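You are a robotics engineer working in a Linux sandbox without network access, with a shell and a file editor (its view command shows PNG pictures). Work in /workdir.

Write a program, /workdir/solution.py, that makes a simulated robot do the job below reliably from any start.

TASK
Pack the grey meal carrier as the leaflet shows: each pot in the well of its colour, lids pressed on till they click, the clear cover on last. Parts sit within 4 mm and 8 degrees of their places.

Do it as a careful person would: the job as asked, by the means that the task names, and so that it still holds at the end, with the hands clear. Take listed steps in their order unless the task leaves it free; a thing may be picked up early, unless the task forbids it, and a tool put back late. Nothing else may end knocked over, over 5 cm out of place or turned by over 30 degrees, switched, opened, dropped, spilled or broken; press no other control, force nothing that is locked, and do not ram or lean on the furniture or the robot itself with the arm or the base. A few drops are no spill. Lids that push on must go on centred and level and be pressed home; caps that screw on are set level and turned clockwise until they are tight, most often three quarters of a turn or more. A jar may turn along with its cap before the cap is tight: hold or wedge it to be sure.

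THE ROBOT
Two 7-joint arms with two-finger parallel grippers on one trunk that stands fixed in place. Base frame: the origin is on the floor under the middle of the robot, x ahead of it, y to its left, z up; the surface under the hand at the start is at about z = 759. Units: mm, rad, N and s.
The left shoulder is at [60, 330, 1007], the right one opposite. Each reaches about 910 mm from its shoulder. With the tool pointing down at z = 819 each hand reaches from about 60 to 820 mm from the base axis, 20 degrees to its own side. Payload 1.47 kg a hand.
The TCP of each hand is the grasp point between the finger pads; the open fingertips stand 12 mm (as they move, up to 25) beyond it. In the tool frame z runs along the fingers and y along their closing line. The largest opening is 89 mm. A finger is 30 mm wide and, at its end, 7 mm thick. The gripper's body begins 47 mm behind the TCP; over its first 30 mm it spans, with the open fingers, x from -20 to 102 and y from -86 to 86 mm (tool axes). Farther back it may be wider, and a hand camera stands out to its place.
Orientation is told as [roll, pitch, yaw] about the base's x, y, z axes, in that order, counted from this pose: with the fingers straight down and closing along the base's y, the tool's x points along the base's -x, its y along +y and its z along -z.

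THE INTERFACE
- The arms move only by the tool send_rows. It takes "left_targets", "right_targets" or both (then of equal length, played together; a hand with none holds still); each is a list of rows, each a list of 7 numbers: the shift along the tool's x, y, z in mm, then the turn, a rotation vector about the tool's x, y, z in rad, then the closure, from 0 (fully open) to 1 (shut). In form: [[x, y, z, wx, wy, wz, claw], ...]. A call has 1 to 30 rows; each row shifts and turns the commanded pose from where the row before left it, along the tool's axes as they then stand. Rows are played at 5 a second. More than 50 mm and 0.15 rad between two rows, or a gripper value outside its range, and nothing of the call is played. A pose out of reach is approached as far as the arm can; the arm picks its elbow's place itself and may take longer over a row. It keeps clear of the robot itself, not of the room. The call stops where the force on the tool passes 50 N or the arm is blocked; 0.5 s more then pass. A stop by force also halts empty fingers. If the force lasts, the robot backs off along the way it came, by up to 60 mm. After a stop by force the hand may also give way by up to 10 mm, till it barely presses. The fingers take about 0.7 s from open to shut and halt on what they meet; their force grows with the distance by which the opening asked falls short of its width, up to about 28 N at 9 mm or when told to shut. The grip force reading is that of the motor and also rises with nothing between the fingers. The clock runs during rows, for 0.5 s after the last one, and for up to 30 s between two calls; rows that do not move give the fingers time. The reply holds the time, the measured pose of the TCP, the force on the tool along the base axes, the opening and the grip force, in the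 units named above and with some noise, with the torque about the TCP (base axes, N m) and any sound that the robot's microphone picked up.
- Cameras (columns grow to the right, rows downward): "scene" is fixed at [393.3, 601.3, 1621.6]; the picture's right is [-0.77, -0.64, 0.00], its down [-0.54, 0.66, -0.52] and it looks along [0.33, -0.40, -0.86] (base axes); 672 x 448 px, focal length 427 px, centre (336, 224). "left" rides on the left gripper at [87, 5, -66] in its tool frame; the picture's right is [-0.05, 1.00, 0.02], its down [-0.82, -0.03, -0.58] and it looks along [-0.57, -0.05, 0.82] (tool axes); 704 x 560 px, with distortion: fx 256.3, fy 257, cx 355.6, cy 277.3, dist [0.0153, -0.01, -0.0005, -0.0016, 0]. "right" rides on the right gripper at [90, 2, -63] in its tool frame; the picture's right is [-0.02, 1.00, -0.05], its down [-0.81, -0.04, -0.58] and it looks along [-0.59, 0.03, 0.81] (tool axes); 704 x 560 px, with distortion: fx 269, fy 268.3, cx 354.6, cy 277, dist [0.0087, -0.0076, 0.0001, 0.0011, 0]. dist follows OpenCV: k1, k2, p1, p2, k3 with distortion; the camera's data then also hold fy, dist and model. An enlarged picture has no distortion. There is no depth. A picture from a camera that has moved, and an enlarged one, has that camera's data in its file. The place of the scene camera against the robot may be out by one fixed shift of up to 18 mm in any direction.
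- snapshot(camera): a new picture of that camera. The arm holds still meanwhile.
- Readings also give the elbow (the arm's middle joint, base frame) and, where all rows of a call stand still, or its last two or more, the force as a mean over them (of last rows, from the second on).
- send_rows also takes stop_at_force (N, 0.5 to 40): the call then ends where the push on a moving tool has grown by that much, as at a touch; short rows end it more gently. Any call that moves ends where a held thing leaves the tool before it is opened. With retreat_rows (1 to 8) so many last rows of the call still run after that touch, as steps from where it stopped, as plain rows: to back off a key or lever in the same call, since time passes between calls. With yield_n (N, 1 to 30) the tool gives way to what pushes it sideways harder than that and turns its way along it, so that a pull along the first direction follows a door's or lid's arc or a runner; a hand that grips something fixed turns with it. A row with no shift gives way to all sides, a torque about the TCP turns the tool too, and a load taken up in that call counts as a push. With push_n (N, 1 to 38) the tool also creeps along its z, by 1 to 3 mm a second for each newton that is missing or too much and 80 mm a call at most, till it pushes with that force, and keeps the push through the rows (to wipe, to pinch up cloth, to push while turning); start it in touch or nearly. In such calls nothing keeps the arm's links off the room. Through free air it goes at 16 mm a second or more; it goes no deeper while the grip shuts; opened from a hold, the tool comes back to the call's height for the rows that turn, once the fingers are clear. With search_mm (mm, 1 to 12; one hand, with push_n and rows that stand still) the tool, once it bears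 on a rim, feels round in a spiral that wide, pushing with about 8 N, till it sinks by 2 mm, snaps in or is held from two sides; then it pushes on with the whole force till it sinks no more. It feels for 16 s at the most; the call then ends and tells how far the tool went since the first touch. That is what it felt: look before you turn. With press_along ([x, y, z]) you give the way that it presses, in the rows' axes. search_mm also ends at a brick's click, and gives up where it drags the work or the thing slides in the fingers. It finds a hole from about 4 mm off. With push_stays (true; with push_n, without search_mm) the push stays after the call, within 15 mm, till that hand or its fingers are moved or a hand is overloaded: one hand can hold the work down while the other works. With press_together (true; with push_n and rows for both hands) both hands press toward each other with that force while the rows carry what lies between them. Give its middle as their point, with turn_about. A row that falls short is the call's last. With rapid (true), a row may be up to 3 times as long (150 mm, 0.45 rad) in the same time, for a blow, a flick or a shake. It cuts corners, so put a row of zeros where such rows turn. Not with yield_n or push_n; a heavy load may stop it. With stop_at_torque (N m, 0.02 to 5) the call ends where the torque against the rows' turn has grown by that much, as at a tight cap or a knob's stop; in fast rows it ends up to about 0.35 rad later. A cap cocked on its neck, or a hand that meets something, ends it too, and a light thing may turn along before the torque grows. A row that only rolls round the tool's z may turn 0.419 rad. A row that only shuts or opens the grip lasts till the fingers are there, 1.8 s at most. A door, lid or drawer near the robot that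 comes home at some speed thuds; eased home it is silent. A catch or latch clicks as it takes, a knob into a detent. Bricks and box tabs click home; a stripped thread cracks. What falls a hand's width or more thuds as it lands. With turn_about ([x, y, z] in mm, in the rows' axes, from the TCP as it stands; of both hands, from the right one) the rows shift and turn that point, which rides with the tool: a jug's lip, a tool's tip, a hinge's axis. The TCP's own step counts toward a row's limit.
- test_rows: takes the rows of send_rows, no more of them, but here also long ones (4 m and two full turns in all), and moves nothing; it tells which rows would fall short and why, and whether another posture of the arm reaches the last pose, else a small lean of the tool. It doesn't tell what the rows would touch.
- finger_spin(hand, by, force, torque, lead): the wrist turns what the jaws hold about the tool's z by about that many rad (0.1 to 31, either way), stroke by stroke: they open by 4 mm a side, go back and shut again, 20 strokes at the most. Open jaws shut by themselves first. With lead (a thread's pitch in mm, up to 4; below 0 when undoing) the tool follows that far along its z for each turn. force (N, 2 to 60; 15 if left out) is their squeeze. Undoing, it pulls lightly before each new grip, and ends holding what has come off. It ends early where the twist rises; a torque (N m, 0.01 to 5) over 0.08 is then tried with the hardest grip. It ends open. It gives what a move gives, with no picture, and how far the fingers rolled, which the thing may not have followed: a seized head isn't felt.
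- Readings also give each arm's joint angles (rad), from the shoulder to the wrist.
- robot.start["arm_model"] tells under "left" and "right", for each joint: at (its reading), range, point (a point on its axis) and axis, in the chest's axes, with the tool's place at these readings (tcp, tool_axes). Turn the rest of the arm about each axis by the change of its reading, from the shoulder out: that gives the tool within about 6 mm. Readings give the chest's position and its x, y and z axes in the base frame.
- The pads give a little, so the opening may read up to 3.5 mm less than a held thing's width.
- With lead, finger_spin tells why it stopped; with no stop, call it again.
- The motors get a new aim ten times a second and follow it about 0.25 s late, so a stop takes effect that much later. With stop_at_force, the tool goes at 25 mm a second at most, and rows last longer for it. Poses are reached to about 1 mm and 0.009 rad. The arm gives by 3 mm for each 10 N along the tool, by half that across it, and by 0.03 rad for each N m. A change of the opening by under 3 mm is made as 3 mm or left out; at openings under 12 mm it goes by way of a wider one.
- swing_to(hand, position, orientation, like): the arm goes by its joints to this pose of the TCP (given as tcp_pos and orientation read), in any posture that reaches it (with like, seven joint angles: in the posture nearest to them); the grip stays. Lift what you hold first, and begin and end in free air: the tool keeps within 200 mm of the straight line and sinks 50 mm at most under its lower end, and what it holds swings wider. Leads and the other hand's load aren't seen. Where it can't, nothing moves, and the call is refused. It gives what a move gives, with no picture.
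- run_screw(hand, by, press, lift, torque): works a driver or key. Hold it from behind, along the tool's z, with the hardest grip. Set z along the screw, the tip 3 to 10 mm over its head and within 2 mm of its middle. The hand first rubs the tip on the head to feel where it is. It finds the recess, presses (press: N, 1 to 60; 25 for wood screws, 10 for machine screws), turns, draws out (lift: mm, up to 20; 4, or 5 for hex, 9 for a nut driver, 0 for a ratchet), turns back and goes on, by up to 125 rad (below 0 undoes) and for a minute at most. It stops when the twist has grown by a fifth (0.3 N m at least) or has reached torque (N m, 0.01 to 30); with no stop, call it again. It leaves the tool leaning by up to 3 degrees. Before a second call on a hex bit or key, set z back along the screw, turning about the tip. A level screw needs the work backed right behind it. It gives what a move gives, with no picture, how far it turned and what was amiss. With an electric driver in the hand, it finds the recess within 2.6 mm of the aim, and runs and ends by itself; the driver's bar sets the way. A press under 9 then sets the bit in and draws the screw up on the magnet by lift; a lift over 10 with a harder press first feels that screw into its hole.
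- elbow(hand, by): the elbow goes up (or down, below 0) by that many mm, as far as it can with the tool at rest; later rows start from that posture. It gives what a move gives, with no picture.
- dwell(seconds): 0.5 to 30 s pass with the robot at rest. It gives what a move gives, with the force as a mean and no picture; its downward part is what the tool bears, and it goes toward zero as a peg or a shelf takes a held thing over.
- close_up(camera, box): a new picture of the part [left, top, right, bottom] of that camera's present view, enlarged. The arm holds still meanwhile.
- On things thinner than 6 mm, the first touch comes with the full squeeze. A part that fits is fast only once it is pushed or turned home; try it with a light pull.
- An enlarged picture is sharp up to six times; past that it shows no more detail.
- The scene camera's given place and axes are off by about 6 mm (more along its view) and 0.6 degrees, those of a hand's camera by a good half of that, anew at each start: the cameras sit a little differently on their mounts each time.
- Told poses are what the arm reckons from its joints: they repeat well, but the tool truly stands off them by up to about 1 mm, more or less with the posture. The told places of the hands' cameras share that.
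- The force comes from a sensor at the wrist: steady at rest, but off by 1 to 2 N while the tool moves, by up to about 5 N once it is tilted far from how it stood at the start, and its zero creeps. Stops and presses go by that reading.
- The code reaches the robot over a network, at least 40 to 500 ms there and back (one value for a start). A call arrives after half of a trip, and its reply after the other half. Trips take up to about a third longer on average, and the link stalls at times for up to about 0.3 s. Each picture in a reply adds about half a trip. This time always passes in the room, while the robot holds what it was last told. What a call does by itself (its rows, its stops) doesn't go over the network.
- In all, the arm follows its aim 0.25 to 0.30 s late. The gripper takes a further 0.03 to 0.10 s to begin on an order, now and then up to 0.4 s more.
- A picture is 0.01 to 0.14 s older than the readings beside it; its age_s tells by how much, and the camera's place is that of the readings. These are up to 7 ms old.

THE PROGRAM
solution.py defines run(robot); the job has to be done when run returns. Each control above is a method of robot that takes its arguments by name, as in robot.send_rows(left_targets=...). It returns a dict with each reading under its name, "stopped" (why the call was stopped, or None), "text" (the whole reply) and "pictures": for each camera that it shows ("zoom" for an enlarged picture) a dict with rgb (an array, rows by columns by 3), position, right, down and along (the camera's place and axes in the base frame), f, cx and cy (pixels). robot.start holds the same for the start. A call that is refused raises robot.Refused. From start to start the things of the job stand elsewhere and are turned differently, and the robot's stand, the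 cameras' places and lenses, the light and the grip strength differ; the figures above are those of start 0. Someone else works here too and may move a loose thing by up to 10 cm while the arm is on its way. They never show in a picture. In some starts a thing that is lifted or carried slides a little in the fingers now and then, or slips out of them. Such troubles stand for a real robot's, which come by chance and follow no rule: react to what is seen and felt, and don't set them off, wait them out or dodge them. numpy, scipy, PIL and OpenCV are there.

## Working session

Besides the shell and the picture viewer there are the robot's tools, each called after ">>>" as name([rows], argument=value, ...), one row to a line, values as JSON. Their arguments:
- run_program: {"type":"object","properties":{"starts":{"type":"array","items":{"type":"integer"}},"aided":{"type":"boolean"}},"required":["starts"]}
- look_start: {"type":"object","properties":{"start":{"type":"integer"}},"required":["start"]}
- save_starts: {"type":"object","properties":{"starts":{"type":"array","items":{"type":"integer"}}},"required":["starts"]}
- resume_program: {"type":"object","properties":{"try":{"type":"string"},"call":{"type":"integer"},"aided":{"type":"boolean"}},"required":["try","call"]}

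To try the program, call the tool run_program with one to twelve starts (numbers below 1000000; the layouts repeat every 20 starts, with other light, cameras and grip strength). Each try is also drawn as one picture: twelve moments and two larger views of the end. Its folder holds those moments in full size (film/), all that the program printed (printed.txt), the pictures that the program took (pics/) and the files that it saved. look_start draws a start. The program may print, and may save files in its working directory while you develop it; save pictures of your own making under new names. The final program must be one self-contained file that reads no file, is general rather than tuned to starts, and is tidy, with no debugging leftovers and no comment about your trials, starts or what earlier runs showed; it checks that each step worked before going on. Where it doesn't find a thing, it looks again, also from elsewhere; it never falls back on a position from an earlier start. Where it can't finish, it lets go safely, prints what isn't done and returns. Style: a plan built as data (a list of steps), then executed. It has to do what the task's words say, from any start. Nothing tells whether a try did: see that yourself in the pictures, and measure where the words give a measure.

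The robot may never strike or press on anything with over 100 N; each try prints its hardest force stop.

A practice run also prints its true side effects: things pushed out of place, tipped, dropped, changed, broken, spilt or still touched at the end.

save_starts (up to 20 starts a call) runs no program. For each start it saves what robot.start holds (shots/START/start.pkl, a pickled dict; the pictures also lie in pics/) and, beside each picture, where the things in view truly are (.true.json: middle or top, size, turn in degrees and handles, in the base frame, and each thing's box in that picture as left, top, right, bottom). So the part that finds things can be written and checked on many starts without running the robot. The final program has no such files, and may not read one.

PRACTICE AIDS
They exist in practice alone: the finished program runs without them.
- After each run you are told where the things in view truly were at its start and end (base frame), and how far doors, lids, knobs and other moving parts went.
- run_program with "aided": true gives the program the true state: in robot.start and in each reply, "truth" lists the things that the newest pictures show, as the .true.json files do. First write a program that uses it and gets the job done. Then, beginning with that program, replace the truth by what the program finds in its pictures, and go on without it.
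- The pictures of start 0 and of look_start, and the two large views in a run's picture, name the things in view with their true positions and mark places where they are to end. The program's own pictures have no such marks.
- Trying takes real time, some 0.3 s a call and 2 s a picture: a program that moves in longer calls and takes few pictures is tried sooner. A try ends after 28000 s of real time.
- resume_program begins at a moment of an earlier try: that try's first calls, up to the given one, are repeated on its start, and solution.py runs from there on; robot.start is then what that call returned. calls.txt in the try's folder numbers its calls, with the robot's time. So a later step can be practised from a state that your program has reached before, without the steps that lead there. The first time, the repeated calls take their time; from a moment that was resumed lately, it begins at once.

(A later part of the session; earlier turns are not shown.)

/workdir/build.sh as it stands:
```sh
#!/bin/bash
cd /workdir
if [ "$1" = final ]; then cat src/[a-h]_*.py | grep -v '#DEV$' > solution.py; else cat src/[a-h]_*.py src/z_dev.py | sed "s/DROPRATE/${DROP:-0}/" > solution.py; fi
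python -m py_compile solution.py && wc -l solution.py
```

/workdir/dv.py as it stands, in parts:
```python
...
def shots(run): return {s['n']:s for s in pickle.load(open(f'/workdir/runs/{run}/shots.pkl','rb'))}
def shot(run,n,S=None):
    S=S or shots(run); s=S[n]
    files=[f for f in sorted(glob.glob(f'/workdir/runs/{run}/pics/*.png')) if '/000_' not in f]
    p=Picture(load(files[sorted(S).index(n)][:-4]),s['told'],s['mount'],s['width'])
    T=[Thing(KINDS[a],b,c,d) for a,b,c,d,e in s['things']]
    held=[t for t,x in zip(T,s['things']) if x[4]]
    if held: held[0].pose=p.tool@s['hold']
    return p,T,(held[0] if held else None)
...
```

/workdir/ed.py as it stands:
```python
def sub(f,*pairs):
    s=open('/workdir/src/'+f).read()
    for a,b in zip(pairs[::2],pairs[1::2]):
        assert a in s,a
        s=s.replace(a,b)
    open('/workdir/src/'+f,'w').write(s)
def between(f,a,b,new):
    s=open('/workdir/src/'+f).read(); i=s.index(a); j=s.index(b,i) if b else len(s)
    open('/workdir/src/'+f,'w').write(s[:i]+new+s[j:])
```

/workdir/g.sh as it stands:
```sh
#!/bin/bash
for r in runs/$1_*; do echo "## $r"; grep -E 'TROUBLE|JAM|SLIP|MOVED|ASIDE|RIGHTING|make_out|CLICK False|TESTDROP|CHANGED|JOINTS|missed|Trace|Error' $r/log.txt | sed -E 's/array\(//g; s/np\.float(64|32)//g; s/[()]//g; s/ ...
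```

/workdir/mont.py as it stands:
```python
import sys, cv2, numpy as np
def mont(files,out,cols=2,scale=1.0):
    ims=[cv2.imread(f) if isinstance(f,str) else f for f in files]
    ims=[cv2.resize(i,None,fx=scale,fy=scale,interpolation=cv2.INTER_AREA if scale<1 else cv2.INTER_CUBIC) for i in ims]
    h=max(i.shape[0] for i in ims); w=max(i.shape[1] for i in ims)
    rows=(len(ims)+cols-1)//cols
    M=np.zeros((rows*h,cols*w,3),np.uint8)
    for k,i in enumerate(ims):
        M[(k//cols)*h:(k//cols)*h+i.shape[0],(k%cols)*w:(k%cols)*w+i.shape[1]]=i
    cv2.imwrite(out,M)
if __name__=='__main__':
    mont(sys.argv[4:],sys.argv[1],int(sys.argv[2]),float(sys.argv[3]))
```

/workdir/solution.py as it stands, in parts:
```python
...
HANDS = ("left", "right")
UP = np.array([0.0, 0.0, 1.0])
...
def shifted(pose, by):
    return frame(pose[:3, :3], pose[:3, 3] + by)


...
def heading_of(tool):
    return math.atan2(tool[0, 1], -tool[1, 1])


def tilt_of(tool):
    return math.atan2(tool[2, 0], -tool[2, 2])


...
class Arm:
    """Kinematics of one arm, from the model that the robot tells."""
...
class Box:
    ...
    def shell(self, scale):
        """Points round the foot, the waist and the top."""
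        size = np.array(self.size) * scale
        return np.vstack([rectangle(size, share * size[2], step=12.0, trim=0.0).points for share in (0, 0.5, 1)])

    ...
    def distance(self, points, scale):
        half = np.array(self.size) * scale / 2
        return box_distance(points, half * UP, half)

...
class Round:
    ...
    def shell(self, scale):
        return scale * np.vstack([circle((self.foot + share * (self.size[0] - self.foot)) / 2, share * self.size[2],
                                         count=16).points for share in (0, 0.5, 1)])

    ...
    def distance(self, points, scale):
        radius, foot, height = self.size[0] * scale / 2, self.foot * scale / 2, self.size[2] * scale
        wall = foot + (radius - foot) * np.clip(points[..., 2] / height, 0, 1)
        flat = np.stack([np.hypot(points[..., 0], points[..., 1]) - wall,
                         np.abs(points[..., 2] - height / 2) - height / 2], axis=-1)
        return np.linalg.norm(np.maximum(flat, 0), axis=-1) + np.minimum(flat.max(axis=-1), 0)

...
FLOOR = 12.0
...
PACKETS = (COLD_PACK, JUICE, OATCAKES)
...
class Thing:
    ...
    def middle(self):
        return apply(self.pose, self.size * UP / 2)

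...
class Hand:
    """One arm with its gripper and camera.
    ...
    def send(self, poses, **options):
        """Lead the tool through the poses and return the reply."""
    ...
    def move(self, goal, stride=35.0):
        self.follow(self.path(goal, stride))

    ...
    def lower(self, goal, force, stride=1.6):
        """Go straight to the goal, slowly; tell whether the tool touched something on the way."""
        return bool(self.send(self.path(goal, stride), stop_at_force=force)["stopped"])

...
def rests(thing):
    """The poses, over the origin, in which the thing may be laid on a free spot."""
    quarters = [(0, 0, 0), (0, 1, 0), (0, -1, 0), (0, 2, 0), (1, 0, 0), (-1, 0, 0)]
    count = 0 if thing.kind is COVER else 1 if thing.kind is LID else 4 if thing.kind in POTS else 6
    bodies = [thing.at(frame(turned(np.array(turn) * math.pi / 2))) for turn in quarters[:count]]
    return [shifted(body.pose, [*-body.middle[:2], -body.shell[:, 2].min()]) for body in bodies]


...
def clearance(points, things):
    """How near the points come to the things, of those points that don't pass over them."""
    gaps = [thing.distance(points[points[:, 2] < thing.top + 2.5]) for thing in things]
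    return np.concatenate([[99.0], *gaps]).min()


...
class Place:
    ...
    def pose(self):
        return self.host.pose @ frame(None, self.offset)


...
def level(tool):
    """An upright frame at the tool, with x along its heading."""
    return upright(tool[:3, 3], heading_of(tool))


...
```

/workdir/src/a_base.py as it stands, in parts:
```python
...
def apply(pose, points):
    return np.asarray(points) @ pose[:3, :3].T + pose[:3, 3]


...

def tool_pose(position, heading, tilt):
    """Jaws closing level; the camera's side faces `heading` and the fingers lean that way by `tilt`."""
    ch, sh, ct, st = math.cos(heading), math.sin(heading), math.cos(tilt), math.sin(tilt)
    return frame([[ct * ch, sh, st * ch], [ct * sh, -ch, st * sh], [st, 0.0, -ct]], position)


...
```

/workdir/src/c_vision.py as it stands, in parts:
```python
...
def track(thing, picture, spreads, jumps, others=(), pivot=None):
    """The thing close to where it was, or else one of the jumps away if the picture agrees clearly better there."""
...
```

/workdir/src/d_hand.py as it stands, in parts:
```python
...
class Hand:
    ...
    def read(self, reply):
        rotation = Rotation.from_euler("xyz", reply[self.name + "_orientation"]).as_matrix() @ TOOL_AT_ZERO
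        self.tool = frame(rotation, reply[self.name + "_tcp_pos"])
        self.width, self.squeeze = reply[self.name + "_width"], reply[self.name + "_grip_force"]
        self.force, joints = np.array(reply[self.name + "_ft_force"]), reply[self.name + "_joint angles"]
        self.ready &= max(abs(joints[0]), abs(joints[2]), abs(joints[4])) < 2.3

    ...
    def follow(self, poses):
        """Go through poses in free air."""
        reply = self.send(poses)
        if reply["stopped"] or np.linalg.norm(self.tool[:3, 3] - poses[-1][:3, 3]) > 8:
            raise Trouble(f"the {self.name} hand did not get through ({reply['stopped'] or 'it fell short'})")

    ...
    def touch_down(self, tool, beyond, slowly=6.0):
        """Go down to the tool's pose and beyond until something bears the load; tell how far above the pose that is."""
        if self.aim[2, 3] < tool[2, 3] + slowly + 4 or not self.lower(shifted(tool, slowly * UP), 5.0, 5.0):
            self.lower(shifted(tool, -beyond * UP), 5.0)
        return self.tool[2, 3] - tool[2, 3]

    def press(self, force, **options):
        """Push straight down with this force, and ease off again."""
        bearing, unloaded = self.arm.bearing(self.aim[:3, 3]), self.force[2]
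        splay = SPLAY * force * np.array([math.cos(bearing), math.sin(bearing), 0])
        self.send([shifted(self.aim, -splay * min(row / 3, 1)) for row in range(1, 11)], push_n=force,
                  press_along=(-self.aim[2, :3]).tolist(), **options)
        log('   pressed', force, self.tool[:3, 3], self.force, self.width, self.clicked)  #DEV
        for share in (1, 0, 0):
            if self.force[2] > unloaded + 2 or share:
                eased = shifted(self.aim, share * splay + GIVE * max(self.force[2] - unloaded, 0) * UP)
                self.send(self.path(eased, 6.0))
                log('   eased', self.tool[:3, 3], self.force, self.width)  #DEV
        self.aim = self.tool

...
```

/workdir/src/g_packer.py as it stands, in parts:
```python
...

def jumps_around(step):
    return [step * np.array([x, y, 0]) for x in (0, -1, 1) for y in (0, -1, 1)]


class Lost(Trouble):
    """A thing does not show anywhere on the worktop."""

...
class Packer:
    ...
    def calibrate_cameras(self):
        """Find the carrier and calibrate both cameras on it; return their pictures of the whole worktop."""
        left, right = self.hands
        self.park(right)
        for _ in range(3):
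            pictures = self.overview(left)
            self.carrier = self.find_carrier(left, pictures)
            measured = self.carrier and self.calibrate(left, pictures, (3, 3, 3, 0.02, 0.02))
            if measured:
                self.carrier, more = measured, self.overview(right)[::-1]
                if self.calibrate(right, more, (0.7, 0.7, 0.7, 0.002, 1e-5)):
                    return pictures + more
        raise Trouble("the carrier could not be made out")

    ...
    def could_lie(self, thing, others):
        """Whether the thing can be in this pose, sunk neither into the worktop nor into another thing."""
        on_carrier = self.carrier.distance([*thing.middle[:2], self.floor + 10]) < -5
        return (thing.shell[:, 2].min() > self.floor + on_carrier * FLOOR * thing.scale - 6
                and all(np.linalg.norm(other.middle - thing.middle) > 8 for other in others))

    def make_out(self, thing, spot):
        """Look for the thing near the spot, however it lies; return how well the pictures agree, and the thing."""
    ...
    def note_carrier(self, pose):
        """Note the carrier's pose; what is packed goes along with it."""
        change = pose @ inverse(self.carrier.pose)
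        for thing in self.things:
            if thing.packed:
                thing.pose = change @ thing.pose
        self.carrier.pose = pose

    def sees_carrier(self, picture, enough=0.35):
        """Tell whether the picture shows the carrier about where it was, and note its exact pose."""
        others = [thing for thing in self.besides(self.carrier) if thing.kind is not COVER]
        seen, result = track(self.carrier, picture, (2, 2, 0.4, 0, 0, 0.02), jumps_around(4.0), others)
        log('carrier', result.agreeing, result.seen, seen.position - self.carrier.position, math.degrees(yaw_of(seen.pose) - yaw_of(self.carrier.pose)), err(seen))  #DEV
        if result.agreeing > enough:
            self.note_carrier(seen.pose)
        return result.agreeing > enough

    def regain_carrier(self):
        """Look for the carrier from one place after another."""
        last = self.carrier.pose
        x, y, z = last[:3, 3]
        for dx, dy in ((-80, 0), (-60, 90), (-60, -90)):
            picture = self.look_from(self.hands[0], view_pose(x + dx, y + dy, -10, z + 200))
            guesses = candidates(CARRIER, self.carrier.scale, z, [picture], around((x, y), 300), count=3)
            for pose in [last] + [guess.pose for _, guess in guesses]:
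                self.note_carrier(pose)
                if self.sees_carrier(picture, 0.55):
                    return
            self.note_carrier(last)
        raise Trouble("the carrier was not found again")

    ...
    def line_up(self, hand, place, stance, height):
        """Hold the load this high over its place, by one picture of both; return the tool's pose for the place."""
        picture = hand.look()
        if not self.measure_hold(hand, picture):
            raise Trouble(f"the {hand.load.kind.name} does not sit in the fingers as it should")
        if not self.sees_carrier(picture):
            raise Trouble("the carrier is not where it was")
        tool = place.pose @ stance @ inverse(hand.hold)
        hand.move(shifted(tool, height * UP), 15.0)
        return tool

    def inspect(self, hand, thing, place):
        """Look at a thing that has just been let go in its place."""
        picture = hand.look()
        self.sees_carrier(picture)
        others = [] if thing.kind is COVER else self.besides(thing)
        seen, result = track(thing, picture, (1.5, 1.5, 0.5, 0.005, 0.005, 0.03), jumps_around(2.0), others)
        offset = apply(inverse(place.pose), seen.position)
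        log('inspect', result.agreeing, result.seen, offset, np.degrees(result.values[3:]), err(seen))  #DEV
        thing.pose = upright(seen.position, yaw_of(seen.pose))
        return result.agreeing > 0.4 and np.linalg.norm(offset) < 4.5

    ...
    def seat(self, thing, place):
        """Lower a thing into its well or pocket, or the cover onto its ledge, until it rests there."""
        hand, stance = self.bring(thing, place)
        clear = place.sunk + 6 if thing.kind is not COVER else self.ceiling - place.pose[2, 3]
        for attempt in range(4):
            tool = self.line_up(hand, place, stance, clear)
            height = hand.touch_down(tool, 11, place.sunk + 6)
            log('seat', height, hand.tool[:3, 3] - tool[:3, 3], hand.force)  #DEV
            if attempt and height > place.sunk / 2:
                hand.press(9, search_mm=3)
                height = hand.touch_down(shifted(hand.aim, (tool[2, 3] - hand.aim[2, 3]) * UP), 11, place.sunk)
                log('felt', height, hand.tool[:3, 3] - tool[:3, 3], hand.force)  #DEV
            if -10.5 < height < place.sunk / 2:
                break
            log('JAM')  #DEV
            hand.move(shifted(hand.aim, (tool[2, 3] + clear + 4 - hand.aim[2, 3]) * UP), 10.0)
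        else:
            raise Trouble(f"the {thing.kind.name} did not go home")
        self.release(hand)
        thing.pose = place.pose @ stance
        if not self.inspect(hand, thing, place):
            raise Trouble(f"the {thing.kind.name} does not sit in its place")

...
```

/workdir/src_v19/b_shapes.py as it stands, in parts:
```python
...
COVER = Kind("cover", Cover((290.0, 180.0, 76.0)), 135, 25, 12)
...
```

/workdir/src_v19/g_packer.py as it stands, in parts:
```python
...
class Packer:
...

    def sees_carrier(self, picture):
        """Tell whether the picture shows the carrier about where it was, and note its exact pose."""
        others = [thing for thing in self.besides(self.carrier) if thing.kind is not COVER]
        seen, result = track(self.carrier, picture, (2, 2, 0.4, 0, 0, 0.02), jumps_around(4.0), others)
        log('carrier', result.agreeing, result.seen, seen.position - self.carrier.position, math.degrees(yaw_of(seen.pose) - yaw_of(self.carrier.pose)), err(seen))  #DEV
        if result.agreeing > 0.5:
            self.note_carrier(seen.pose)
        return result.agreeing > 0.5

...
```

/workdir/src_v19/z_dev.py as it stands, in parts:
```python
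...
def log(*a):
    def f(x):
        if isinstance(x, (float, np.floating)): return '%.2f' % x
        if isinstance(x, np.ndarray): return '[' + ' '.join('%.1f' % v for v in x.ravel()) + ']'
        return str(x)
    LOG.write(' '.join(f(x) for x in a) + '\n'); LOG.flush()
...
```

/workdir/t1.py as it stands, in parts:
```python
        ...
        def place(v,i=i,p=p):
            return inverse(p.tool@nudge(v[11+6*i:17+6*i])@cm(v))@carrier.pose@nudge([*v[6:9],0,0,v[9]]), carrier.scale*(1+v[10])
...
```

```bash
cd /workdir && grep -B2 -m1 JAM runs/021_start4[179]/log.txt | grep send_rows | cut -c1-70; cat src/[a-h]_*.py | grep -v '#DEV$' > solution.py; cat >> solution.py <<'E'

def run(robot):
    np.set_printoptions(precision=2, suppress=True)
    name = min(HANDS, key=lambda n: robot.start[n + "_width"])
    start = robot.start
    start["pictures"] = robot.snapshot(camera=name)["pictures"]
    if "arm_model" not in start:
        import pickle; start["arm_model"] = None
        Arm.__init__ = lambda s, m, c: setattr(s, 'shoulder', np.array([60, 330 if name == 'left' else -330, 1007]))
    hand = Hand(robot, name); hand.asked = hand.width - 4.5
    base = hand.tool; print('heading', math.degrees(heading_of(base)), 'tilt', math.degrees(tilt_of(base)))
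    def wrench(r): return np.r_[r[name + "_ft_force"], r[name + "_wrist_torque"]]
    for k in range(4):
        hand.move(shifted(hand.aim, 4 * UP)); hand.move(shifted(base, 4 * UP))
        free = wrench(hand.send([hand.aim] * 3))
        hit = hand.lower(shifted(base, -6 * UP), 4.0)
        if not hit: print('in', hand.tool[:3, 3] - base[:3, 3]); break
        w = wrench(hand.send([hand.aim] * 8, push_n=4, press_along=(-hand.aim[2, :3]).tolist())) - free
        p = np.array([-w[4], w[3]]) / w[2] * 1000 - 35 * w[:2] / w[2]
        print(hand.tool[:3, 3] - base[:3, 3], w, 'point', p, 'in tool', level(base)[:2, :2].T @ p)
        base = shifted(base, np.r_[-1.2 * p / np.linalg.norm(p), 0])
    raise SystemExit(1)
E
```

```text
runs/021_start41/log.txt-   #205 send_rows 437.60 ['stopped in row 8 (
runs/021_start47/log.txt-   #188 send_rows 358.00 ['stopped in row 8 (
runs/021_start49/log.txt-   #224 send_rows 448.90 ['stopped in row 7 (
```

>>> resume_program(try="021_start44", call=203)

```text
start 44: the program crashed; ended at 418 s after 15 calls; force stops 0; side effects: mc biscuits is still touched; picture: runs/022_start44/film.png
truly, at the start (base frame, mm): meal carrier middle [686.0, 134.0, 777.0], turned -99.0 degrees; portion pot middle [684.0, -239.0, 786.0], turned -98.0 degrees; portion pot middle [518.0, 27.0, 786.0], turned -96.0 degrees; portion pot middle [865.0, -141.0, 786.0], turned -68.0 degrees; portion pot middle [524.0, 128.0, 786.0], turned -113.0 degrees; cold pack middle [572.0, 234.0, 789.0], turned -20.0 degrees; apple juice brick middle [716.0, -65.0, 791.0], turned -39.0 degrees; oatcake packet middle [792.0, -187.0, 784.0], turned -31.0 degrees; carrier cover middle [688.0, 428.0, 795.0], turned -12.0 degrees; portion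 lid middle [537.0, -99.0, 764.0], turned -107.0 degrees; portion lid middle [523.0, -207.0, 764.0], turned -108.0 degrees; portion lid middle [604.0, -52.0, 764.0], turned -121.0 degrees; portion lid middle [624.0, -171.0, 764.0], turned -107.0 degrees
truly, at the end (base frame, mm): meal carrier middle [687.0, 134.0, 777.0], turned -99.0 degrees; portion pot middle [740.0, 221.0, 797.0], turned -105.0 degrees; portion pot middle [728.0, 144.0, 797.0], turned -134.0 degrees; portion pot middle [662.0, 233.0, 797.0], turned -46.0 degrees; portion pot middle [651.0, 156.0, 797.0], turned -137.0 degrees; cold pack middle [681.0, 89.0, 800.0], turned -99.0 degrees; apple juice brick middle [707.0, 31.0, 802.0], turned 81.0 degrees; oatcake packet middle [638.0, 41.0, 815.0], turned -99.0 degrees; carrier cover middle [688.0, 428.0, 795.0], turned -12.0 degrees; portion lid middle [651.0, 156.0, 823.0], turned -146.0 degrees; portion lid middle [728.0, 144.0, 823.0], turned -71.0 degrees; portion lid middle [740.0, 221.0, 823.0], turned -112.0 degrees; portion lid middle [662.0, 233.0, 823.0], turned -41.0 degrees; leaflet middle [954.0, 235.0, 891.0], turned -96.0 degrees
heading -8.302228582706807 tilt 20.225447341393096
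[0.4 0.1 0.1] [-1.4  -0.3   4.1  -0.05 -0.05 -0.03] point [24.15 -9.63] in tool [25.28 -6.05]
[0.21 0.36 0.  ] [-0.1   0.4   4.6   0.1   0.02 -0.01] point [-3.59 18.7 ] in tool [-6.25 17.98]
in [-0.01  0.23 -6.2 ]
```

```bash
cd /workdir && python - <<'E'
from ed import *
sub('d_hand.py',
'''        self.force, joints = np.array(reply[self.name + "_ft_force"]), reply[self.name + "_joint angles"]
''','''        self.force, self.torque = np.array(reply[self.name + "_ft_force"]), np.array(reply[self.name + "_wrist_torque"])
        joints = reply[self.name + "_joint angles"]
''',
'''    def press(self, force, **options):''','''    def caught_side(self):
        """Tell by the torque of a light push on which side the load's foot bears on a rim, and lift it off."""
        self.send([self.aim] * 6, push_n=4, press_along=(-self.aim[2, :3]).tolist())
        force, torque, load = self.force, self.torque, self.load
        self.send([shifted(self.aim, 6 * UP)] * 5)
        about_foot = 1000 * (torque - self.torque) - np.cross(load.position - self.tool[:3, 3], force - self.force)
        side = load.pose[:3, :3] @ (np.cross(UP, about_foot) @ load.pose[:3, :3] / load.size) ** 3
        log('   caught', force - self.force, np.cross(UP, about_foot) @ load.pose[:3, :3] / (force - self.force)[2] / load.size * 2, side / np.linalg.norm(side))  #DEV
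        return side / max(np.linalg.norm(side), 1e-3)

    def press(self, force):''',
'press_along=(-self.aim[2, :3]).tolist(), **options)','press_along=(-self.aim[2, :3]).tolist())')
between('g_packer.py','        for attempt in range(4):','''            if -10.5 < height''','''        for _ in range(3):
            tool = self.line_up(hand, place, stance, clear)
            height = hand.ease_in(tool, place.sunk)
''')
sub('d_hand.py','''    def press(self, force):''','''    def ease_in(self, tool, depth):
        """Lower the load into a hollow this deep, edging off the rim if it catches; tell how far above the pose it rests."""
        height = self.touch_down(tool, 11, depth + 6)
        log('seat', height, self.tool[:3, 3] - tool[:3, 3], self.force)  #DEV
        for _ in range(4):
            if depth / 2 < height < depth + 4:
                tool = shifted(tool, -1.4 * self.caught_side())
                self.move(shifted(tool, (self.aim[2, 3] - tool[2, 3]) * UP))
                height = self.touch_down(tool, 11, depth + 6)
                log('EDGED', height, self.tool[:3, 3] - tool[:3, 3], self.force)  #DEV
        return height

    def press(self, force):''')
sub('d_hand.py','"""Lower the load into a hollow this deep, edging off the rim if it catches; tell how far above the pose it rests."""',
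'"""Lower the load into a hollow this deep, edging off the rim; tell how far above the pose it comes to rest."""')
s=open('src/z_dev.py').read()
s+='''
if 'AIMTEST' == 'on':
    _ease = Hand.ease_in
    def ease_in(self, tool, depth):
        a = np.random.uniform(0, 6.3); off = np.array([math.cos(a), math.sin(a), 0]) * (3 if self.load.kind in PACKETS else 5)
        log('TESTDROP aim', self.load.kind.name, off); self.move(shifted(self.aim, off))
        return _ease(self, shifted(tool, off), depth)
    Hand.ease_in = ease_in
'''
open('src/z_dev.py','w').write(s)
E
sed -i "s/TROUBLE|JAM/TROUBLE|EDGED|caught|JAM/" g.sh; ./build.sh; sed -i "s/'AIMTEST'/'on'/" solution.py; grep -n -A22 'def seat' src/g_packer.py
```

```text
1943 solution.py
461:    def seat(self, thing, place):
462-        """Lower a thing into its well or pocket, or the cover onto its ledge, until it rests there."""
463-        hand, stance = self.bring(thing, place)
464-        clear = place.sunk + 6 if thing.kind is not COVER else self.ceiling - place.pose[2, 3]
465-        for _ in range(3):
466-            tool = self.line_up(hand, place, stance, clear)
467-            height = hand.ease_in(tool, place.sunk)
468-            if -10.5 < height < place.sunk / 2:
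469-                break
470-            log('JAM')  #DEV
471-            hand.move(shifted(hand.aim, (tool[2, 3] + clear + 4 - hand.aim[2, 3]) * UP), 10.0)
472-        else:
473-            raise Trouble(f"the {thing.kind.name} did not go home")
474-        self.release(hand)
475-        thing.pose = place.pose @ stance
476-        if not self.inspect(hand, thing, place):
477-            raise Trouble(f"the {thing.kind.name} does not sit in its place")
478-
479-    def cap(self, lid, place):
480-        """Press a lid onto a pot until it clicks."""
481-        hand, stance = self.bring(lid, place)
482-        tool = self.line_up(hand, place, stance, 11)
483-        hand.clicked = False
```

```bash
cd /workdir && python - <<'E'
from ed import *
between('g_packer.py','    def could_lie(','    def make_out(','''    def could_lie(self, thing, others):
        """Whether the thing can be in this pose: resting on something, and sunk into nothing."""
        lowest = thing.shell[:, 2].min() - self.floor
        on_carrier = self.carrier.distance([*thing.middle[:2], self.floor + 10]) < -5
        return (min(lowest, clearance(thing.shell - 10 * UP, others)) < 10
                and lowest > on_carrier * FLOOR * thing.scale - 6
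                and all(np.linalg.norm(other.middle - thing.middle) > 8 for other in others))

''')
E
./build.sh; sed -i "s/'AIMTEST'/'on'/" solution.py
```

```text
1945 solution.py
```

>>> run_program(starts=[44,45,50], aided=true)

```text
start 44: the program ran to its end; ended at 641 s after 352 calls; force stops 0; side effects: none; picture: runs/023_start44/film.png
truly, at the start (base frame, mm): meal carrier middle [686.0, 134.0, 777.0], turned -99.0 degrees; portion pot middle [684.0, -239.0, 786.0], turned -98.0 degrees; portion pot middle [518.0, 27.0, 786.0], turned -96.0 degrees; portion pot middle [865.0, -141.0, 786.0], turned -68.0 degrees; portion pot middle [524.0, 128.0, 786.0], turned -113.0 degrees; cold pack middle [572.0, 234.0, 789.0], turned -20.0 degrees; apple juice brick middle [716.0, -65.0, 791.0], turned -39.0 degrees; oatcake packet middle [792.0, -187.0, 784.0], turned -31.0 degrees; carrier cover middle [688.0, 428.0, 795.0], turned -12.0 degrees; portion lid middle [537.0, -99.0, 764.0], turned -107.0 degrees; portion lid middle [523.0, -207.0, 764.0], turned -108.0 degrees; portion lid middle [604.0, -52.0, 764.0], turned -121.0 degrees; portion lid middle [624.0, -171.0, 764.0], turned -107.0 degrees
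truly, at the end (base frame, mm): meal carrier middle [686.0, 127.0, 777.0], turned -99.0 degrees; portion pot middle [740.0, 214.0, 797.0], turned -107.0 degrees; portion pot middle [726.0, 137.0, 797.0], turned -134.0 degrees; portion pot middle [661.0, 226.0, 797.0], turned -45.0 degrees; portion pot middle [650.0, 149.0, 797.0], turned -137.0 degrees; cold pack middle [679.0, 84.0, 800.0], turned -99.0 degrees; apple juice brick middle [706.0, 22.0, 802.0], turned -99.0 degrees; oatcake packet middle [635.0, 35.0, 795.0], turned -99.0 degrees; carrier cover middle [683.0, 123.0, 828.0], turned -99.0 degrees; portion lid middle [650.0, 149.0, 823.0], turned -68.0 degrees; portion lid middle [726.0, 137.0, 823.0], turned -26.0 degrees; portion lid middle [740.0, 214.0, 823.0], turned -100.0 degrees; portion lid middle [661.0, 226.0, 823.0], turned -115.0 degrees

start 45: the program ran to its end; ended at 562 s after 327 calls; force stops 0; side effects: none; picture: runs/023_start45/film.png
truly, at the start (base frame, mm): meal carrier middle [685.0, 201.0, 785.0], turned -87.0 degrees; portion pot middle [724.0, -16.0, 794.0], turned -97.0 degrees; portion pot middle [526.0, 101.0, 794.0], turned -80.0 degrees; portion pot middle [726.0, -125.0, 794.0], turned -141.0 degrees; portion pot middle [836.0, -13.0, 794.0], turned -123.0 degrees; cold pack middle [512.0, 288.0, 797.0], turned 16.0 degrees; apple juice brick middle [543.0, 186.0, 799.0], turned 2.0 degrees; oatcake packet middle [836.0, -167.0, 792.0], turned -87.0 degrees; carrier cover middle [671.0, 464.0, 804.0], turned -1.0 degrees; portion lid middle [550.0, -10.0, 772.0], turned -104.0 degrees; portion lid middle [532.0, -114.0, 772.0], turned -72.0 degrees; portion lid middle [619.0,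 -36.0, 772.0], turned -57.0 degrees; portion lid middle [625.0, -129.0, 772.0], turned -78.0 degrees
truly, at the end (base frame, mm): meal carrier middle [688.0, 197.0, 785.0], turned -87.0 degrees; portion pot middle [722.0, 294.0, 806.0], turned -103.0 degrees; portion pot middle [727.0, 216.0, 806.0], turned -108.0 degrees; portion pot middle [644.0, 291.0, 806.0], turned -109.0 degrees; portion pot middle [649.0, 214.0, 806.0], turned -104.0 degrees; cold pack middle [692.0, 153.0, 809.0], turned 93.0 degrees; apple juice brick middle [728.0, 99.0, 811.0], turned -87.0 degrees; oatcake packet middle [660.0, 95.0, 804.0], turned -87.0 degrees; carrier cover middle [679.0, 196.0, 837.0], turned -87.0 degrees; portion lid middle [722.0, 294.0, 831.0], turned -119.0 degrees; portion lid middle [727.0, 216.0, 831.0], turned -85.0 degrees; portion lid middle [644.0, 291.0, 831.0], turned -27.0 degrees; portion lid middle [649.0, 214.0, 831.0], turned -30.0 degrees

start 50: the program ran to its end; ended at 645 s after 336 calls; force stops 0; side effects: none; picture: runs/023_start50/film.png
truly, at the start (base frame, mm): meal carrier middle [680.0, 210.0, 786.0], turned -94.0 degrees; portion pot middle [722.0, 10.0, 794.0], turned -96.0 degrees; portion pot middle [883.0, -88.0, 794.0], turned -71.0 degrees; portion pot middle [691.0, -131.0, 794.0], turned -130.0 degrees; portion pot middle [823.0, -22.0, 794.0], turned -71.0 degrees; cold pack middle [552.0, 260.0, 797.0], turned 21.0 degrees; apple juice brick middle [541.0, 144.0, 799.0], turned 16.0 degrees; oatcake packet middle [542.0, 71.0, 792.0], turned 8.0 degrees; carrier cover middle [627.0, 498.0, 803.0], turned 12.0 degrees; portion lid middle [532.0, -35.0, 773.0], turned -105.0 degrees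; portion lid middle [592.0, -149.0, 773.0], turned -63.0 degrees; portion lid middle [598.0, -1.0, 773.0], turned -71.0 degrees; portion lid middle [629.0, -88.0, 773.0], turned -106.0 degrees
truly, at the end (base frame, mm): meal carrier middle [678.0, 214.0, 786.0], turned -94.0 degrees; portion pot middle [721.0, 302.0, 805.0], turned -70.0 degrees; portion pot middle [715.0, 228.0, 805.0], turned -76.0 degrees; portion pot middle [647.0, 307.0, 805.0], turned -104.0 degrees; portion pot middle [642.0, 232.0, 805.0], turned -13.0 degrees; cold pack middle [676.0, 173.0, 808.0], turned 87.0 degrees; apple juice brick middle [705.0, 118.0, 810.0], turned 87.0 degrees; oatcake packet middle [638.0, 120.0, 803.0], turned 87.0 degrees; carrier cover middle [680.0, 223.0, 835.0], turned -94.0 degrees; portion lid middle [647.0, 307.0, 830.0], turned -94.0 degrees; portion lid middle [721.0, 302.0, 830.0], turned 39.0 degrees; portion lid middle [642.0, 232.0, 830.0], turned 1.0 degrees; portion lid middle [715.0, 228.0, 830.0], turned -36.0 degrees
```

```bash
cd /workdir && for r in runs/023_*; do echo "## $r"; cat $r/printed.txt; grep -A40 '===== cover' $r/log.txt | grep -vE 'send_rows|JOINTS|real|route|review' | cut -c1-130; done; echo; ./g.sh 023 | grep -E 'aim|caught|EDGED|JAM|TROUBLE' | sed -E 's/EDGED ([-0-9.]+).*/h\1/; s/ caught \[[^]]*\] \[(\S+ \S+) \S+\].*/(\1)/; s/TESTDROP aim /\n/' | tr '\n' ' ' | sed -E 's/  /\n/g'
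```

```text
## runs/023_start44
===== cover onto the carrier
#319 grip 15.70 27.90 1.00 46.02 [-0.1 -0.4 0.0] <-0.4 -0.0 -0.5 y-0.7 t0>
#322 hold 1.00 46.02  [-0.0 0.1 0.0] 0.04 <-0.4 -0.5 -0.5 y0.2 t0> <-0.4 -0.5 -0.5 y0.2 t0>
carrier 0.69 94.47 [-0.5 -2.2 -0.0] -0.28 <-0.6 -1.6 -0.1 y-0.0 t0>
TESTDROP aim cover [-4.2 2.7 0.0]
seat 5.40 [0.3 -0.6 5.4] [-0.2 -0.1 -2.8]
   caught [-1.8 -0.4 5.3] [-0.2 1.1 -0.0] [1.0 -0.2 0.0]
EDGED 4.71 [-0.1 -0.7 4.7] [-0.3 -0.1 -2.3]
   caught [0.1 -0.7 5.6] [-0.2 0.8 0.0] [1.0 -0.1 -0.0]
EDGED 4.30 [0.7 -0.6 4.3] [0.1 0.3 -1.6]
   caught [-1.2 -0.8 4.8] [-0.3 1.0 -0.0] [1.0 -0.1 0.0]
EDGED 4.61 [0.3 -0.7 4.6] [-0.4 0.7 -1.0]
   caught [-1.4 -0.8 5.3] [-0.3 1.0 0.0] [1.0 -0.1 -0.0]
EDGED 4.00 [-0.3 -0.3 4.0] [-0.3 0.3 -1.9]
JAM
#344 hold 0.97 46.01  [-0.1 0.1 0.2] 0.09 <-0.9 -0.4 -1.3 y-0.2 t1> <-1.0 -0.4 -1.2 y-0.2 t1>
carrier 0.72 52.05 [0.3 1.4 0.0] -0.04 <-0.3 -0.2 -0.1 y-0.1 t0>
TESTDROP aim cover [-2.7 -4.2 0.0]
seat 3.09 [0.2 -0.3 3.1] [0.4 -0.5 -1.3]
#351 carrier 0.54 49.68 [0.1 -0.2 -0.0] 0.02 <-0.3 -0.5 -0.1 y-0.0 t0>
inspect 0.62 72.90 [-0.2 -1.5 0.0] [0.0 -0.0 0.0] <1.3 3.9 -3.6 y-0.0 t2>
## runs/023_start45
===== cover onto the carrier
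#300 grip 15.70 27.30 1.00 48.74 [0.0 -0.2 -0.0] <-0.7 0.9 -1.0 y0.4 t0>
#303 hold 1.00 48.62  [-0.1 0.3 -0.2] 0.18 <-0.6 1.2 -0.6 y0.1 t0> <-0.7 1.3 -0.7 y0.1 t0>
carrier 0.77 53.24 [0.1 -0.5 -0.0] -0.08 <-0.6 1.3 0.2 y-0.2 t0>
TESTDROP aim cover [-5.0 -0.4 0.0]
seat 5.32 [0.1 0.0 5.3] [-1.0 0.9 -2.4]
   caught [-0.8 -1.3 4.9] [-0.2 1.1 0.0] [1.0 0.1 0.0]
EDGED 4.52 [0.6 0.0 4.5] [-0.7 0.7 -1.1]
   caught [0.4 0.5 4.8] [0.4 0.9 -0.0] [1.0 -0.0 0.0]
EDGED 4.22 [0.9 0.1 4.2] [-1.3 0.8 -0.6]
   caught [-0.1 0.2 5.1] [0.4 1.2 0.0] [1.0 0.0 -0.0]
EDGED 3.92 [0.2 -0.5 3.9] [-0.6 0.7 -1.2]
   caught [-0.8 -0.4 3.9] [-0.2 1.1 -0.0] [1.0 0.1 0.0]
EDGED 3.73 [0.8 -0.3 3.7] [-1.1 0.6 -0.3]
#326 carrier 0.61 48.78 [1.1 0.5 0.0] 0.05 <0.5 1.8 0.2 y-0.1 t0>
inspect 0.61 62.21 [2.2 1.9 -0.1] [0.0 -0.0 0.7] <11.5 0.7 -4.1 y0.5 t3>
## runs/023_start50
===== cover onto the carrier
#313 grip 14.80 27.60 0.98 45.90 [0.1 0.5 0.2] <-0.0 0.0 -0.2 y0.5 t0>
#316 hold 0.97 45.91  [-0.0 -0.1 -0.1] -0.09 <0.2 0.7 0.9 y0.6 t0> <0.2 0.6 0.8 y0.6 t0>
carrier 0.77 52.42 [0.6 0.0 0.0] -0.54 <1.1 1.3 0.2 y-0.2 t0>
TESTDROP aim cover [1.4 4.8 0.0]
seat 5.69 [0.6 0.6 5.7] [0.3 -0.5 -1.8]
   caught [-0.6 1.5 5.4] [0.8 -0.2 0.0] [-0.1 -1.0 -0.0]
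EDGED 4.78 [-0.0 -0.5 4.8] [0.3 -0.6 -1.1]
   caught [-0.2 1.0 4.8] [0.9 -0.2 -0.0] [-0.1 -1.0 0.0]
EDGED 4.19 [0.4 -0.1 4.2] [0.0 -0.1 -1.4]
   caught [-1.2 1.3 4.7] [0.9 0.4 0.0] [0.1 -1.0 -0.0]
EDGED 3.59 [0.4 0.0 3.6] [0.0 -0.3 -2.0]
#335 carrier 0.69 53.66 [0.3 -0.2 -0.0] -0.04 <0.4 1.1 0.2 y0.7 t0>
inspect 0.65 73.01 [0.4 2.1 -0.1] [0.0 -0.0 -0.4] <0.4 -8.4 -3.6 y0.4 t2>

 cold pack [2.1 -2.2 0.0] (-1.0 1.1) h25.87 (0.3 0.9) h25.67 (0.1 0.7) h25.67 (0.6 0.8) h25.37 JAM
cold pack [-1.8 2.4 0.0] (-0.6 1.0) h25.51 (0.2 -1.2) h25.41 (-2.0 0.8) h0.20
red pot [-4.4 -2.3 0.0]
blue pot [-1.8 -4.7 0.0] (-0.3 -0.8) h22.61 (7.8 -4.4) h-0.09
green pot [0.6 -5.0 0.0] (0.3 -0.6) h23.84 (0.6 0.3) h0.35
yellow pot [1.6 -4.7 0.0] (-0.4 -0.5) h0.03
juice [-0.2 -3.0 0.0] (0.7 -0.4) h-0.50
oatcakes [3.0 0.4 0.0] (1.0 0.9) h24.71 (-0.6 -1.0) h24.71 (1.2 1.2) h24.71 (0.7 -0.4) h24.50 JAM
oatcakes [3.0 0.2 0.0] (1.3 1.2) h24.82 (1.3 0.4) h24.72 (-1.1 1.4) h24.62 (2.3 0.7) h24.32 JAM
oatcakes [-2.0 2.2 0.0]
cover [-4.2 2.7 0.0] (-0.2 1.1) h4.71 (-0.2 0.8) h4.30 (-0.3 1.0) h4.61 (-0.3 1.0) h4.00 JAM
cover [-2.7 -4.2 0.0]
cold pack [-0.3 3.0 0.0] (-0.5 0.3) h25.81 (-0.4 0.4) h25.51 (0.6 0.5) h25.70 (-1.1 1.1) h25.60 JAM
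cold pack [2.2 2.0 0.0] (-1.0 0.5) h-0.24
red pot [0.3 -5.0 0.0] (0.0 -0.2) h22.07 (0.6 0.2) h-0.94
green pot [-4.4 2.3 0.0] (-1.2 0.0) h23.70 (-0.7 -0.4) h23.00 (-0.7 0.9) h23.10 (-0.5 -0.8) h22.00 JAM
green pot [-1.9 -4.6 0.0] (-0.2 -0.9) h19.95 (-1.1 -0.7) h-1.35
yellow pot [4.3 -2.5 0.0] (1.3 0.4) h0.03
blue pot [4.3 -2.6 0.0] (0.7 0.1) h-0.66
juice [-0.7 2.9 0.0] (-0.2 -0.3) h24.84 (-0.3 0.1) h-0.16
oatcakes [1.3 -2.7 0.0]
cover [-5.0 -0.4 0.0] (-0.2 1.1) h4.52 (0.4 0.9) h4.22 (0.4 1.2) h3.92 (-0.2 1.1) h3.73
cold pack [-1.0 -2.8 0.0] (0.4 -0.0) h24.61 (0.4 0.8) h23.21 (-2.1 -1.3) h24.61 (-2.0 0.8) h24.21 JAM
cold pack [-1.1 2.8 0.0] (0.0 0.7) h24.30 (-0.4 -0.8) h24.20 (-2.5 0.6) h24.20 (-0.7 0.9) h23.99 JAM
cold pack [-1.3 2.7 0.0] (-2.1 0.9) h24.54 (17.4 2.2) h24.74 (-0.8 -1.0) h24.34 (0.0 0.7) h0.65
yellow pot [-3.1 3.9 0.0] (-2.7 9.3) h0.01
green pot [1.3 -4.8 0.0] (-0.4 -1.9) h-0.54
blue pot [1.0 -4.9 0.0]
red pot [0.9 4.9 0.0]
juice [-1.2 2.8 0.0] (-0.2 -0.2) h24.61 (-1.2 -0.4) h0.61
oatcakes [-2.1 -2.1 0.0] (-1.2 -0.2) h24.48 (-0.4 -0.8) h24.68 (1.9 -0.5) h24.57 (1.6 1.0) h0.47
cover [1.4 4.8 0.0] (0.8 -0.2) h4.78 (0.9 -0.2) h4.19 (0.9 0.4) h3.59 
```

```bash
cd /workdir && cat > solution.py <<'E'
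import numpy as np
def run(robot):
    np.set_printoptions(precision=3, suppress=True)
    def w(r): return np.r_[r["right_ft_force"], r["right_wrist_torque"]]
    c = 1 - (robot.start["right_width"] - 4.5) / 88.7
    for name, f in (("dwell.5", lambda: robot.dwell(seconds=0.5)), ("dwell2", lambda: robot.dwell(seconds=2)),
                    ("rows", lambda: robot.send_rows(right_targets=[[0] * 6 + [c]] * 6))):
        W = np.array([w(f()) for _ in range(12)]); print(name, W.mean(0), W.std(0))
    print(robot.dwell(seconds=1)["text"][-420:])
    robot.send_rows(right_targets=[[0] * 6 + [c]] * 8, push_n=5, press_along=[-0.345, 0, 0.938])
    W = np.array([w(robot.dwell(seconds=0.5)) for _ in range(8)]); print(W)
    raise SystemExit(1)
E
for f in runs/01[4-8]_*/log.txt runs/021_*/log.txt; do grep -A60 '===== cover' $f | grep -E '^seat' | awk '{printf "%s ",$2}'; done; echo; for f in runs/01[4-8]_*/log.txt runs/021_*/log.txt; do grep -A60 '===== cover' $f | grep -E '^inspect' | awk '{printf "%s ",$2}'; done; echo; cat runs/01[4-8]_*/log.txt runs/021_*/log.txt | awk '/=====/{k=$2" "$3} /^inspect/{if($2<0.72) printf "%s %s/%s; ",k,$2,$3} /^seat/{if(($2>2.2&&$2<13)||$2<-4) printf "SEAT %s %s; ",k,$2}'
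```

```text
-0.77 -0.35 -0.98 0.38 -1.08 0.39 -0.92 -0.25 -0.16 -0.81 -0.24 -0.35 6.88 0.87 -0.47 -0.33 -0.72 -0.34 -0.79 -0.85 -0.11 -0.31 -0.67 -1.54 -1.08 -0.29 -0.51 -1.20 -0.62 0.39 0.25 -0.87 
0.95 1.00 0.93 0.95 0.97 0.96 0.99 0.99 0.95 0.99 0.91 0.97 0.99 0.92 0.95 0.94 0.95 1.00 1.00 1.00 1.00 0.97 0.98 0.91 0.98 0.97 0.97 0.97 0.96 0.97 0.97 
green pot 0.61/61.61; blue pot 0.67/62.77; blue pot 0.66/61.40; SEAT cold pack 5.83; SEAT juice into 5.84; green pot 0.63/61.06; blue pot 0.71/62.57; SEAT cover onto 6.88; lid onto 0.49/64.46; blue pot 0.69/61.65; blue pot 0.69/58.59; SEAT cold pack 3.82; lid onto 0.58/68.58; 
```

>>> resume_program(try="021_start44", call=203)

```text
start 44: the program crashed; ended at 481 s after 46 calls; force stops 0; side effects: mc biscuits is still touched; picture: runs/024_start44/film.png
truly, at the start (base frame, mm): meal carrier middle [686.0, 134.0, 777.0], turned -99.0 degrees; portion pot middle [684.0, -239.0, 786.0], turned -98.0 degrees; portion pot middle [518.0, 27.0, 786.0], turned -96.0 degrees; portion pot middle [865.0, -141.0, 786.0], turned -68.0 degrees; portion pot middle [524.0, 128.0, 786.0], turned -113.0 degrees; cold pack middle [572.0, 234.0, 789.0], turned -20.0 degrees; apple juice brick middle [716.0, -65.0, 791.0], turned -39.0 degrees; oatcake packet middle [792.0, -187.0, 784.0], turned -31.0 degrees; carrier cover middle [688.0, 428.0, 795.0], turned -12.0 degrees; portion lid middle [537.0, -99.0, 764.0], turned -107.0 degrees; portion lid middle [523.0, -207.0, 764.0], turned -108.0 degrees; portion lid middle [604.0, -52.0, 764.0], turned -121.0 degrees; portion lid middle [624.0, -171.0, 764.0], turned -107.0 degrees
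truly, at the end (base frame, mm): meal carrier middle [687.0, 134.0, 777.0], turned -99.0 degrees; portion pot middle [740.0, 221.0, 797.0], turned -105.0 degrees; portion pot middle [728.0, 145.0, 797.0], turned -134.0 degrees; portion pot middle [662.0, 234.0, 797.0], turned -46.0 degrees; portion pot middle [652.0, 157.0, 797.0], turned -137.0 degrees; cold pack middle [681.0, 89.0, 800.0], turned -99.0 degrees; apple juice brick middle [707.0, 31.0, 802.0], turned 81.0 degrees; oatcake packet middle [640.0, 42.0, 821.0], turned -99.0 degrees; carrier cover middle [688.0, 428.0, 795.0], turned -12.0 degrees; portion lid middle [652.0, 157.0, 823.0], turned -146.0 degrees; portion lid middle [728.0, 145.0, 823.0], turned -71.0 degrees; portion lid middle [740.0, 221.0, 823.0], turned -112.0 degrees; portion lid middle [662.0, 234.0, 823.0], turned -41.0 degrees; leaflet middle [954.0, 235.0, 891.0], turned -96.0 degrees
dwell.5 [ 0.075 -0.875 -0.583  0.074 -0.033  0.017] [0.06  0.072 0.09  0.01  0.006 0.005]
dwell2 [-0.025 -1.    -0.642  0.093 -0.051  0.022] [0.072 0.058 0.064 0.006 0.01  0.004]
rows [ 0.042 -0.983 -0.725  0.087 -0.045  0.019] [0.064 0.055 0.043 0.007 0.006 0.003]
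33.6, 43.0, 852.7]
right_orientation: [-0.002, 0.353, 2.996]
right_ft_force: [0.1, -1.0, -0.8]
right_mean force: [0.11, -1.0, -0.77]
right_wrist_torque: [0.09, -0.04, 0.02]
right_width: 26.7
right_grip_force: 12.6
right_joint angles: [0.335, 0.723, 0.403, 1.475, -0.7, 0.838, 1.197]
right_elbow: [270.1, -235.0, 1195.0]
chest position: [-0.0, -0.1, 1007.0]
chest axes: [[1.0, 0.0, 0.0], [0.0, 1.0, 0.0], [0.0, 0.0, 1.0]]
[[-2.1  -2.8   4.5   0.04 -0.1   0.  ]
 [-1.8  -2.7   4.4   0.06 -0.1  -0.01]
 [-1.6  -2.6   4.2   0.06 -0.11 -0.01]
 [-1.5  -2.6   4.2   0.07 -0.11  0.01]
 [-1.3  -2.5   4.2   0.08 -0.11  0.01]
 [-1.3  -2.4   4.1   0.07 -0.13 -0.01]
 [-1.1  -2.4   4.1   0.08 -0.13  0.  ]
 [-1.1  -2.4   4.    0.08 -0.14  0.03]]
```

```bash
cd /workdir && export OMP_NUM_THREADS=1; cat > t29.py <<'E'
from dv import *
out={}
for d in sorted(sum((glob.glob(f'runs/{p}_*') for p in sys.argv[1:]),[])):
    run=d[5:]; S=shots(run); import re
    txt=open(d+'/log.txt').read()
    for sec in txt.split('===== ')[1:]:
        name=re.split(' into| onto',sec)[0]
        if name=='lid': continue
        m=re.findall(r'#(\d+) carrier[^\n]*\ninspect',sec)
        if not m: continue
        p,T,_=shot(run,int(m[-1]),S); t=next(t for t in T if t.kind.name==name)
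        others=[] if name=='cover' else [o for o in T if o is not t]
        seen,r=track(t,p,(2.5,2.5,2.5,0.02,0.02,0.03),jumps_around(3.0),others)
        top=t.size*UP; off=apply(seen.pose,top)-apply(t.pose,top)
        out.setdefault(name.split()[-1],[]).append((run[:3]+run[9:],r.agreeing,np.linalg.norm(off[:2]),off[2],np.linalg.norm((seen.position-t.position)[:2])))
for k,v in out.items():
    a=np.array([x[1:] for x in v if not (k=='cover' and x[0][:3]=='023')]); print(k,len(a),a.min(0),a.max(0))
print([(x[0],np.round(x[1:],2).tolist()) for x in out['cover'] if x[0][:3]=='023'])
E
python t29.py 017 018 021 023
```

```text
pack 21 [0.98 0.28 0.   0.33] [1.   1.96 1.69 2.67]
pot 84 [ 0.76  0.1  -1.66  0.16] [1.   6.5  2.9  5.64]
juice 21 [1.   0.43 0.11 0.41] [1.   2.24 1.6  2.37]
oatcakes 21 [ 0.94  0.17 -0.46  0.16] [1.   1.8  1.44 1.85]
cover 18 [ 0.92  0.12 -0.72  0.28] [1.   1.95 0.74 2.05]
[('02344', [0.97, 5.76, 3.67, 4.6]), ('02345', [0.62, 3.61, 0.7, 3.91]), ('02350', [0.65, 2.45, -0.52, 2.57])]
```

```bash
cd /workdir && python - <<'E'
from ed import *
sub('d_hand.py',
'''        self.force, self.torque = np.array(reply[self.name + "_ft_force"]), np.array(reply[self.name + "_wrist_torque"])
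        joints = reply[self.name + "_joint angles"]
''','''        self.force, joints = np.array(reply[self.name + "_ft_force"]), reply[self.name + "_joint angles"]
''')
between('d_hand.py','    def caught_side(','    def press(self','''    def ease_in(self, tool, depth, step):
        """Lower the load this deep past a rim, trying a step to each side if it catches; tell whether it got home."""
        height, home = self.touch_down(tool, 11, depth + 6), depth / 2 - 1.7
        log('seat', height, self.tool[:3, 3] - tool[:3, 3], self.force)  #DEV
        for aside in jumps_around(step)[1:]:
            if home < height < depth + 4:
                beside = shifted(tool, self.load.pose[:3, :3] @ aside)
                self.follow([shifted(pose, (depth + 5) * UP) for pose in (tool, beside, beside)])
                height = self.touch_down(beside, 11, depth + 6)
                log('EDGED', height, self.tool[:3, 3] - tool[:3, 3], self.force)  #DEV
        return -10.5 < height <= home

''')
sub('g_packer.py','''def jumps_around(step):
    return [step * np.array([x, y, 0]) for x in (0, -1, 1) for y in (0, -1, 1)]


''','',
'''            height = hand.ease_in(tool, place.sunk)
            if -10.5 < height < place.sunk / 2:
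''','''            if hand.ease_in(tool, place.sunk, 1.6 if thing.kind in PACKETS else 3.0):
''',
'''        if result.agreeing > enough:
            self.note_carrier(seen.pose)
        return result.agreeing > enough''','''        if result.agreeing > 0.35:
            self.note_carrier(seen.pose)
        return result.agreeing > 0.35''','def sees_carrier(self, picture, enough=0.35):','def sees_carrier(self, picture):',
'self.sees_carrier(picture, 0.55)','self.sees_carrier(picture)',
'return result.agreeing > 0.4 and np.linalg.norm(offset) < 4.5','return result.agreeing > (0.78 if thing.kind is COVER else 0.4) and np.linalg.norm(offset) < 4.0',
'"""Look at a thing that has just been let go in its place."""','"""Look at a thing that has just been let go; tell whether it sits in its place."""')
sub('a_base.py','''def tool_pose(''','''def jumps_around(step):
    """No shift, then a step to each side, then to each corner."""
    return sorted((step * np.array([x, y, 0]) for x, y in product((0, -1, 1), repeat=2)), key=np.linalg.norm)


def tool_pose(''')
between('z_dev.py',"if 'AIMTEST'",None,'''if 'AIMTEST' == 'on':
    _ease, DONE = Hand.ease_in, []
    def ease_in(self, tool, depth, step):
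        a = np.random.uniform(0, 6.3); off = np.array([math.cos(a), math.sin(a), 0]) * (2.3 if self.load.kind in PACKETS else 5)
        k = self.load.kind; DONE.append(k)
        if DONE.count(k) > 1 + (k is COVER): off *= 0
        if k is COVER and DONE.count(k) == 1: off *= 1.4
        log('TESTDROP aim', k.name, off); self.move(shifted(self.aim, off))
        if k is COVER and DONE.count(k) == 1:
            self.touch_down(shifted(tool, off), 11, 14); return True
        return _ease(self, shifted(tool, off), depth, step)
''')
E
./build.sh; sed -i "s/'AIMTEST'/'on'/" solution.py; cat runs/01[4-8]_*/log.txt runs/021_*/log.txt | python -c "
import sys,re,numpy as np
k=None;R=[]
for l in sys.stdin:
    if '=====' in l: k=l[6:20]
    if l.startswith('inspect') and 'lid' not in k: R.append((round(np.linalg.norm(np.array(re.findall(r'\[([^\]]*)\]',l)[0].split(),float)),1),k))
print(len(R),[(float(a),b) for a,b in sorted(R)[-8:]])"
```

```text
1938 solution.py
286 [(2.3, 'yellow pot int'), (2.5, 'oatcakes into '), (2.7, 'red pot into i'), (2.8, 'yellow pot int'), (3.2, 'green pot into'), (3.2, 'yellow pot int'), (3.4, 'yellow pot int'), (3.9, 'yellow pot int')]
```

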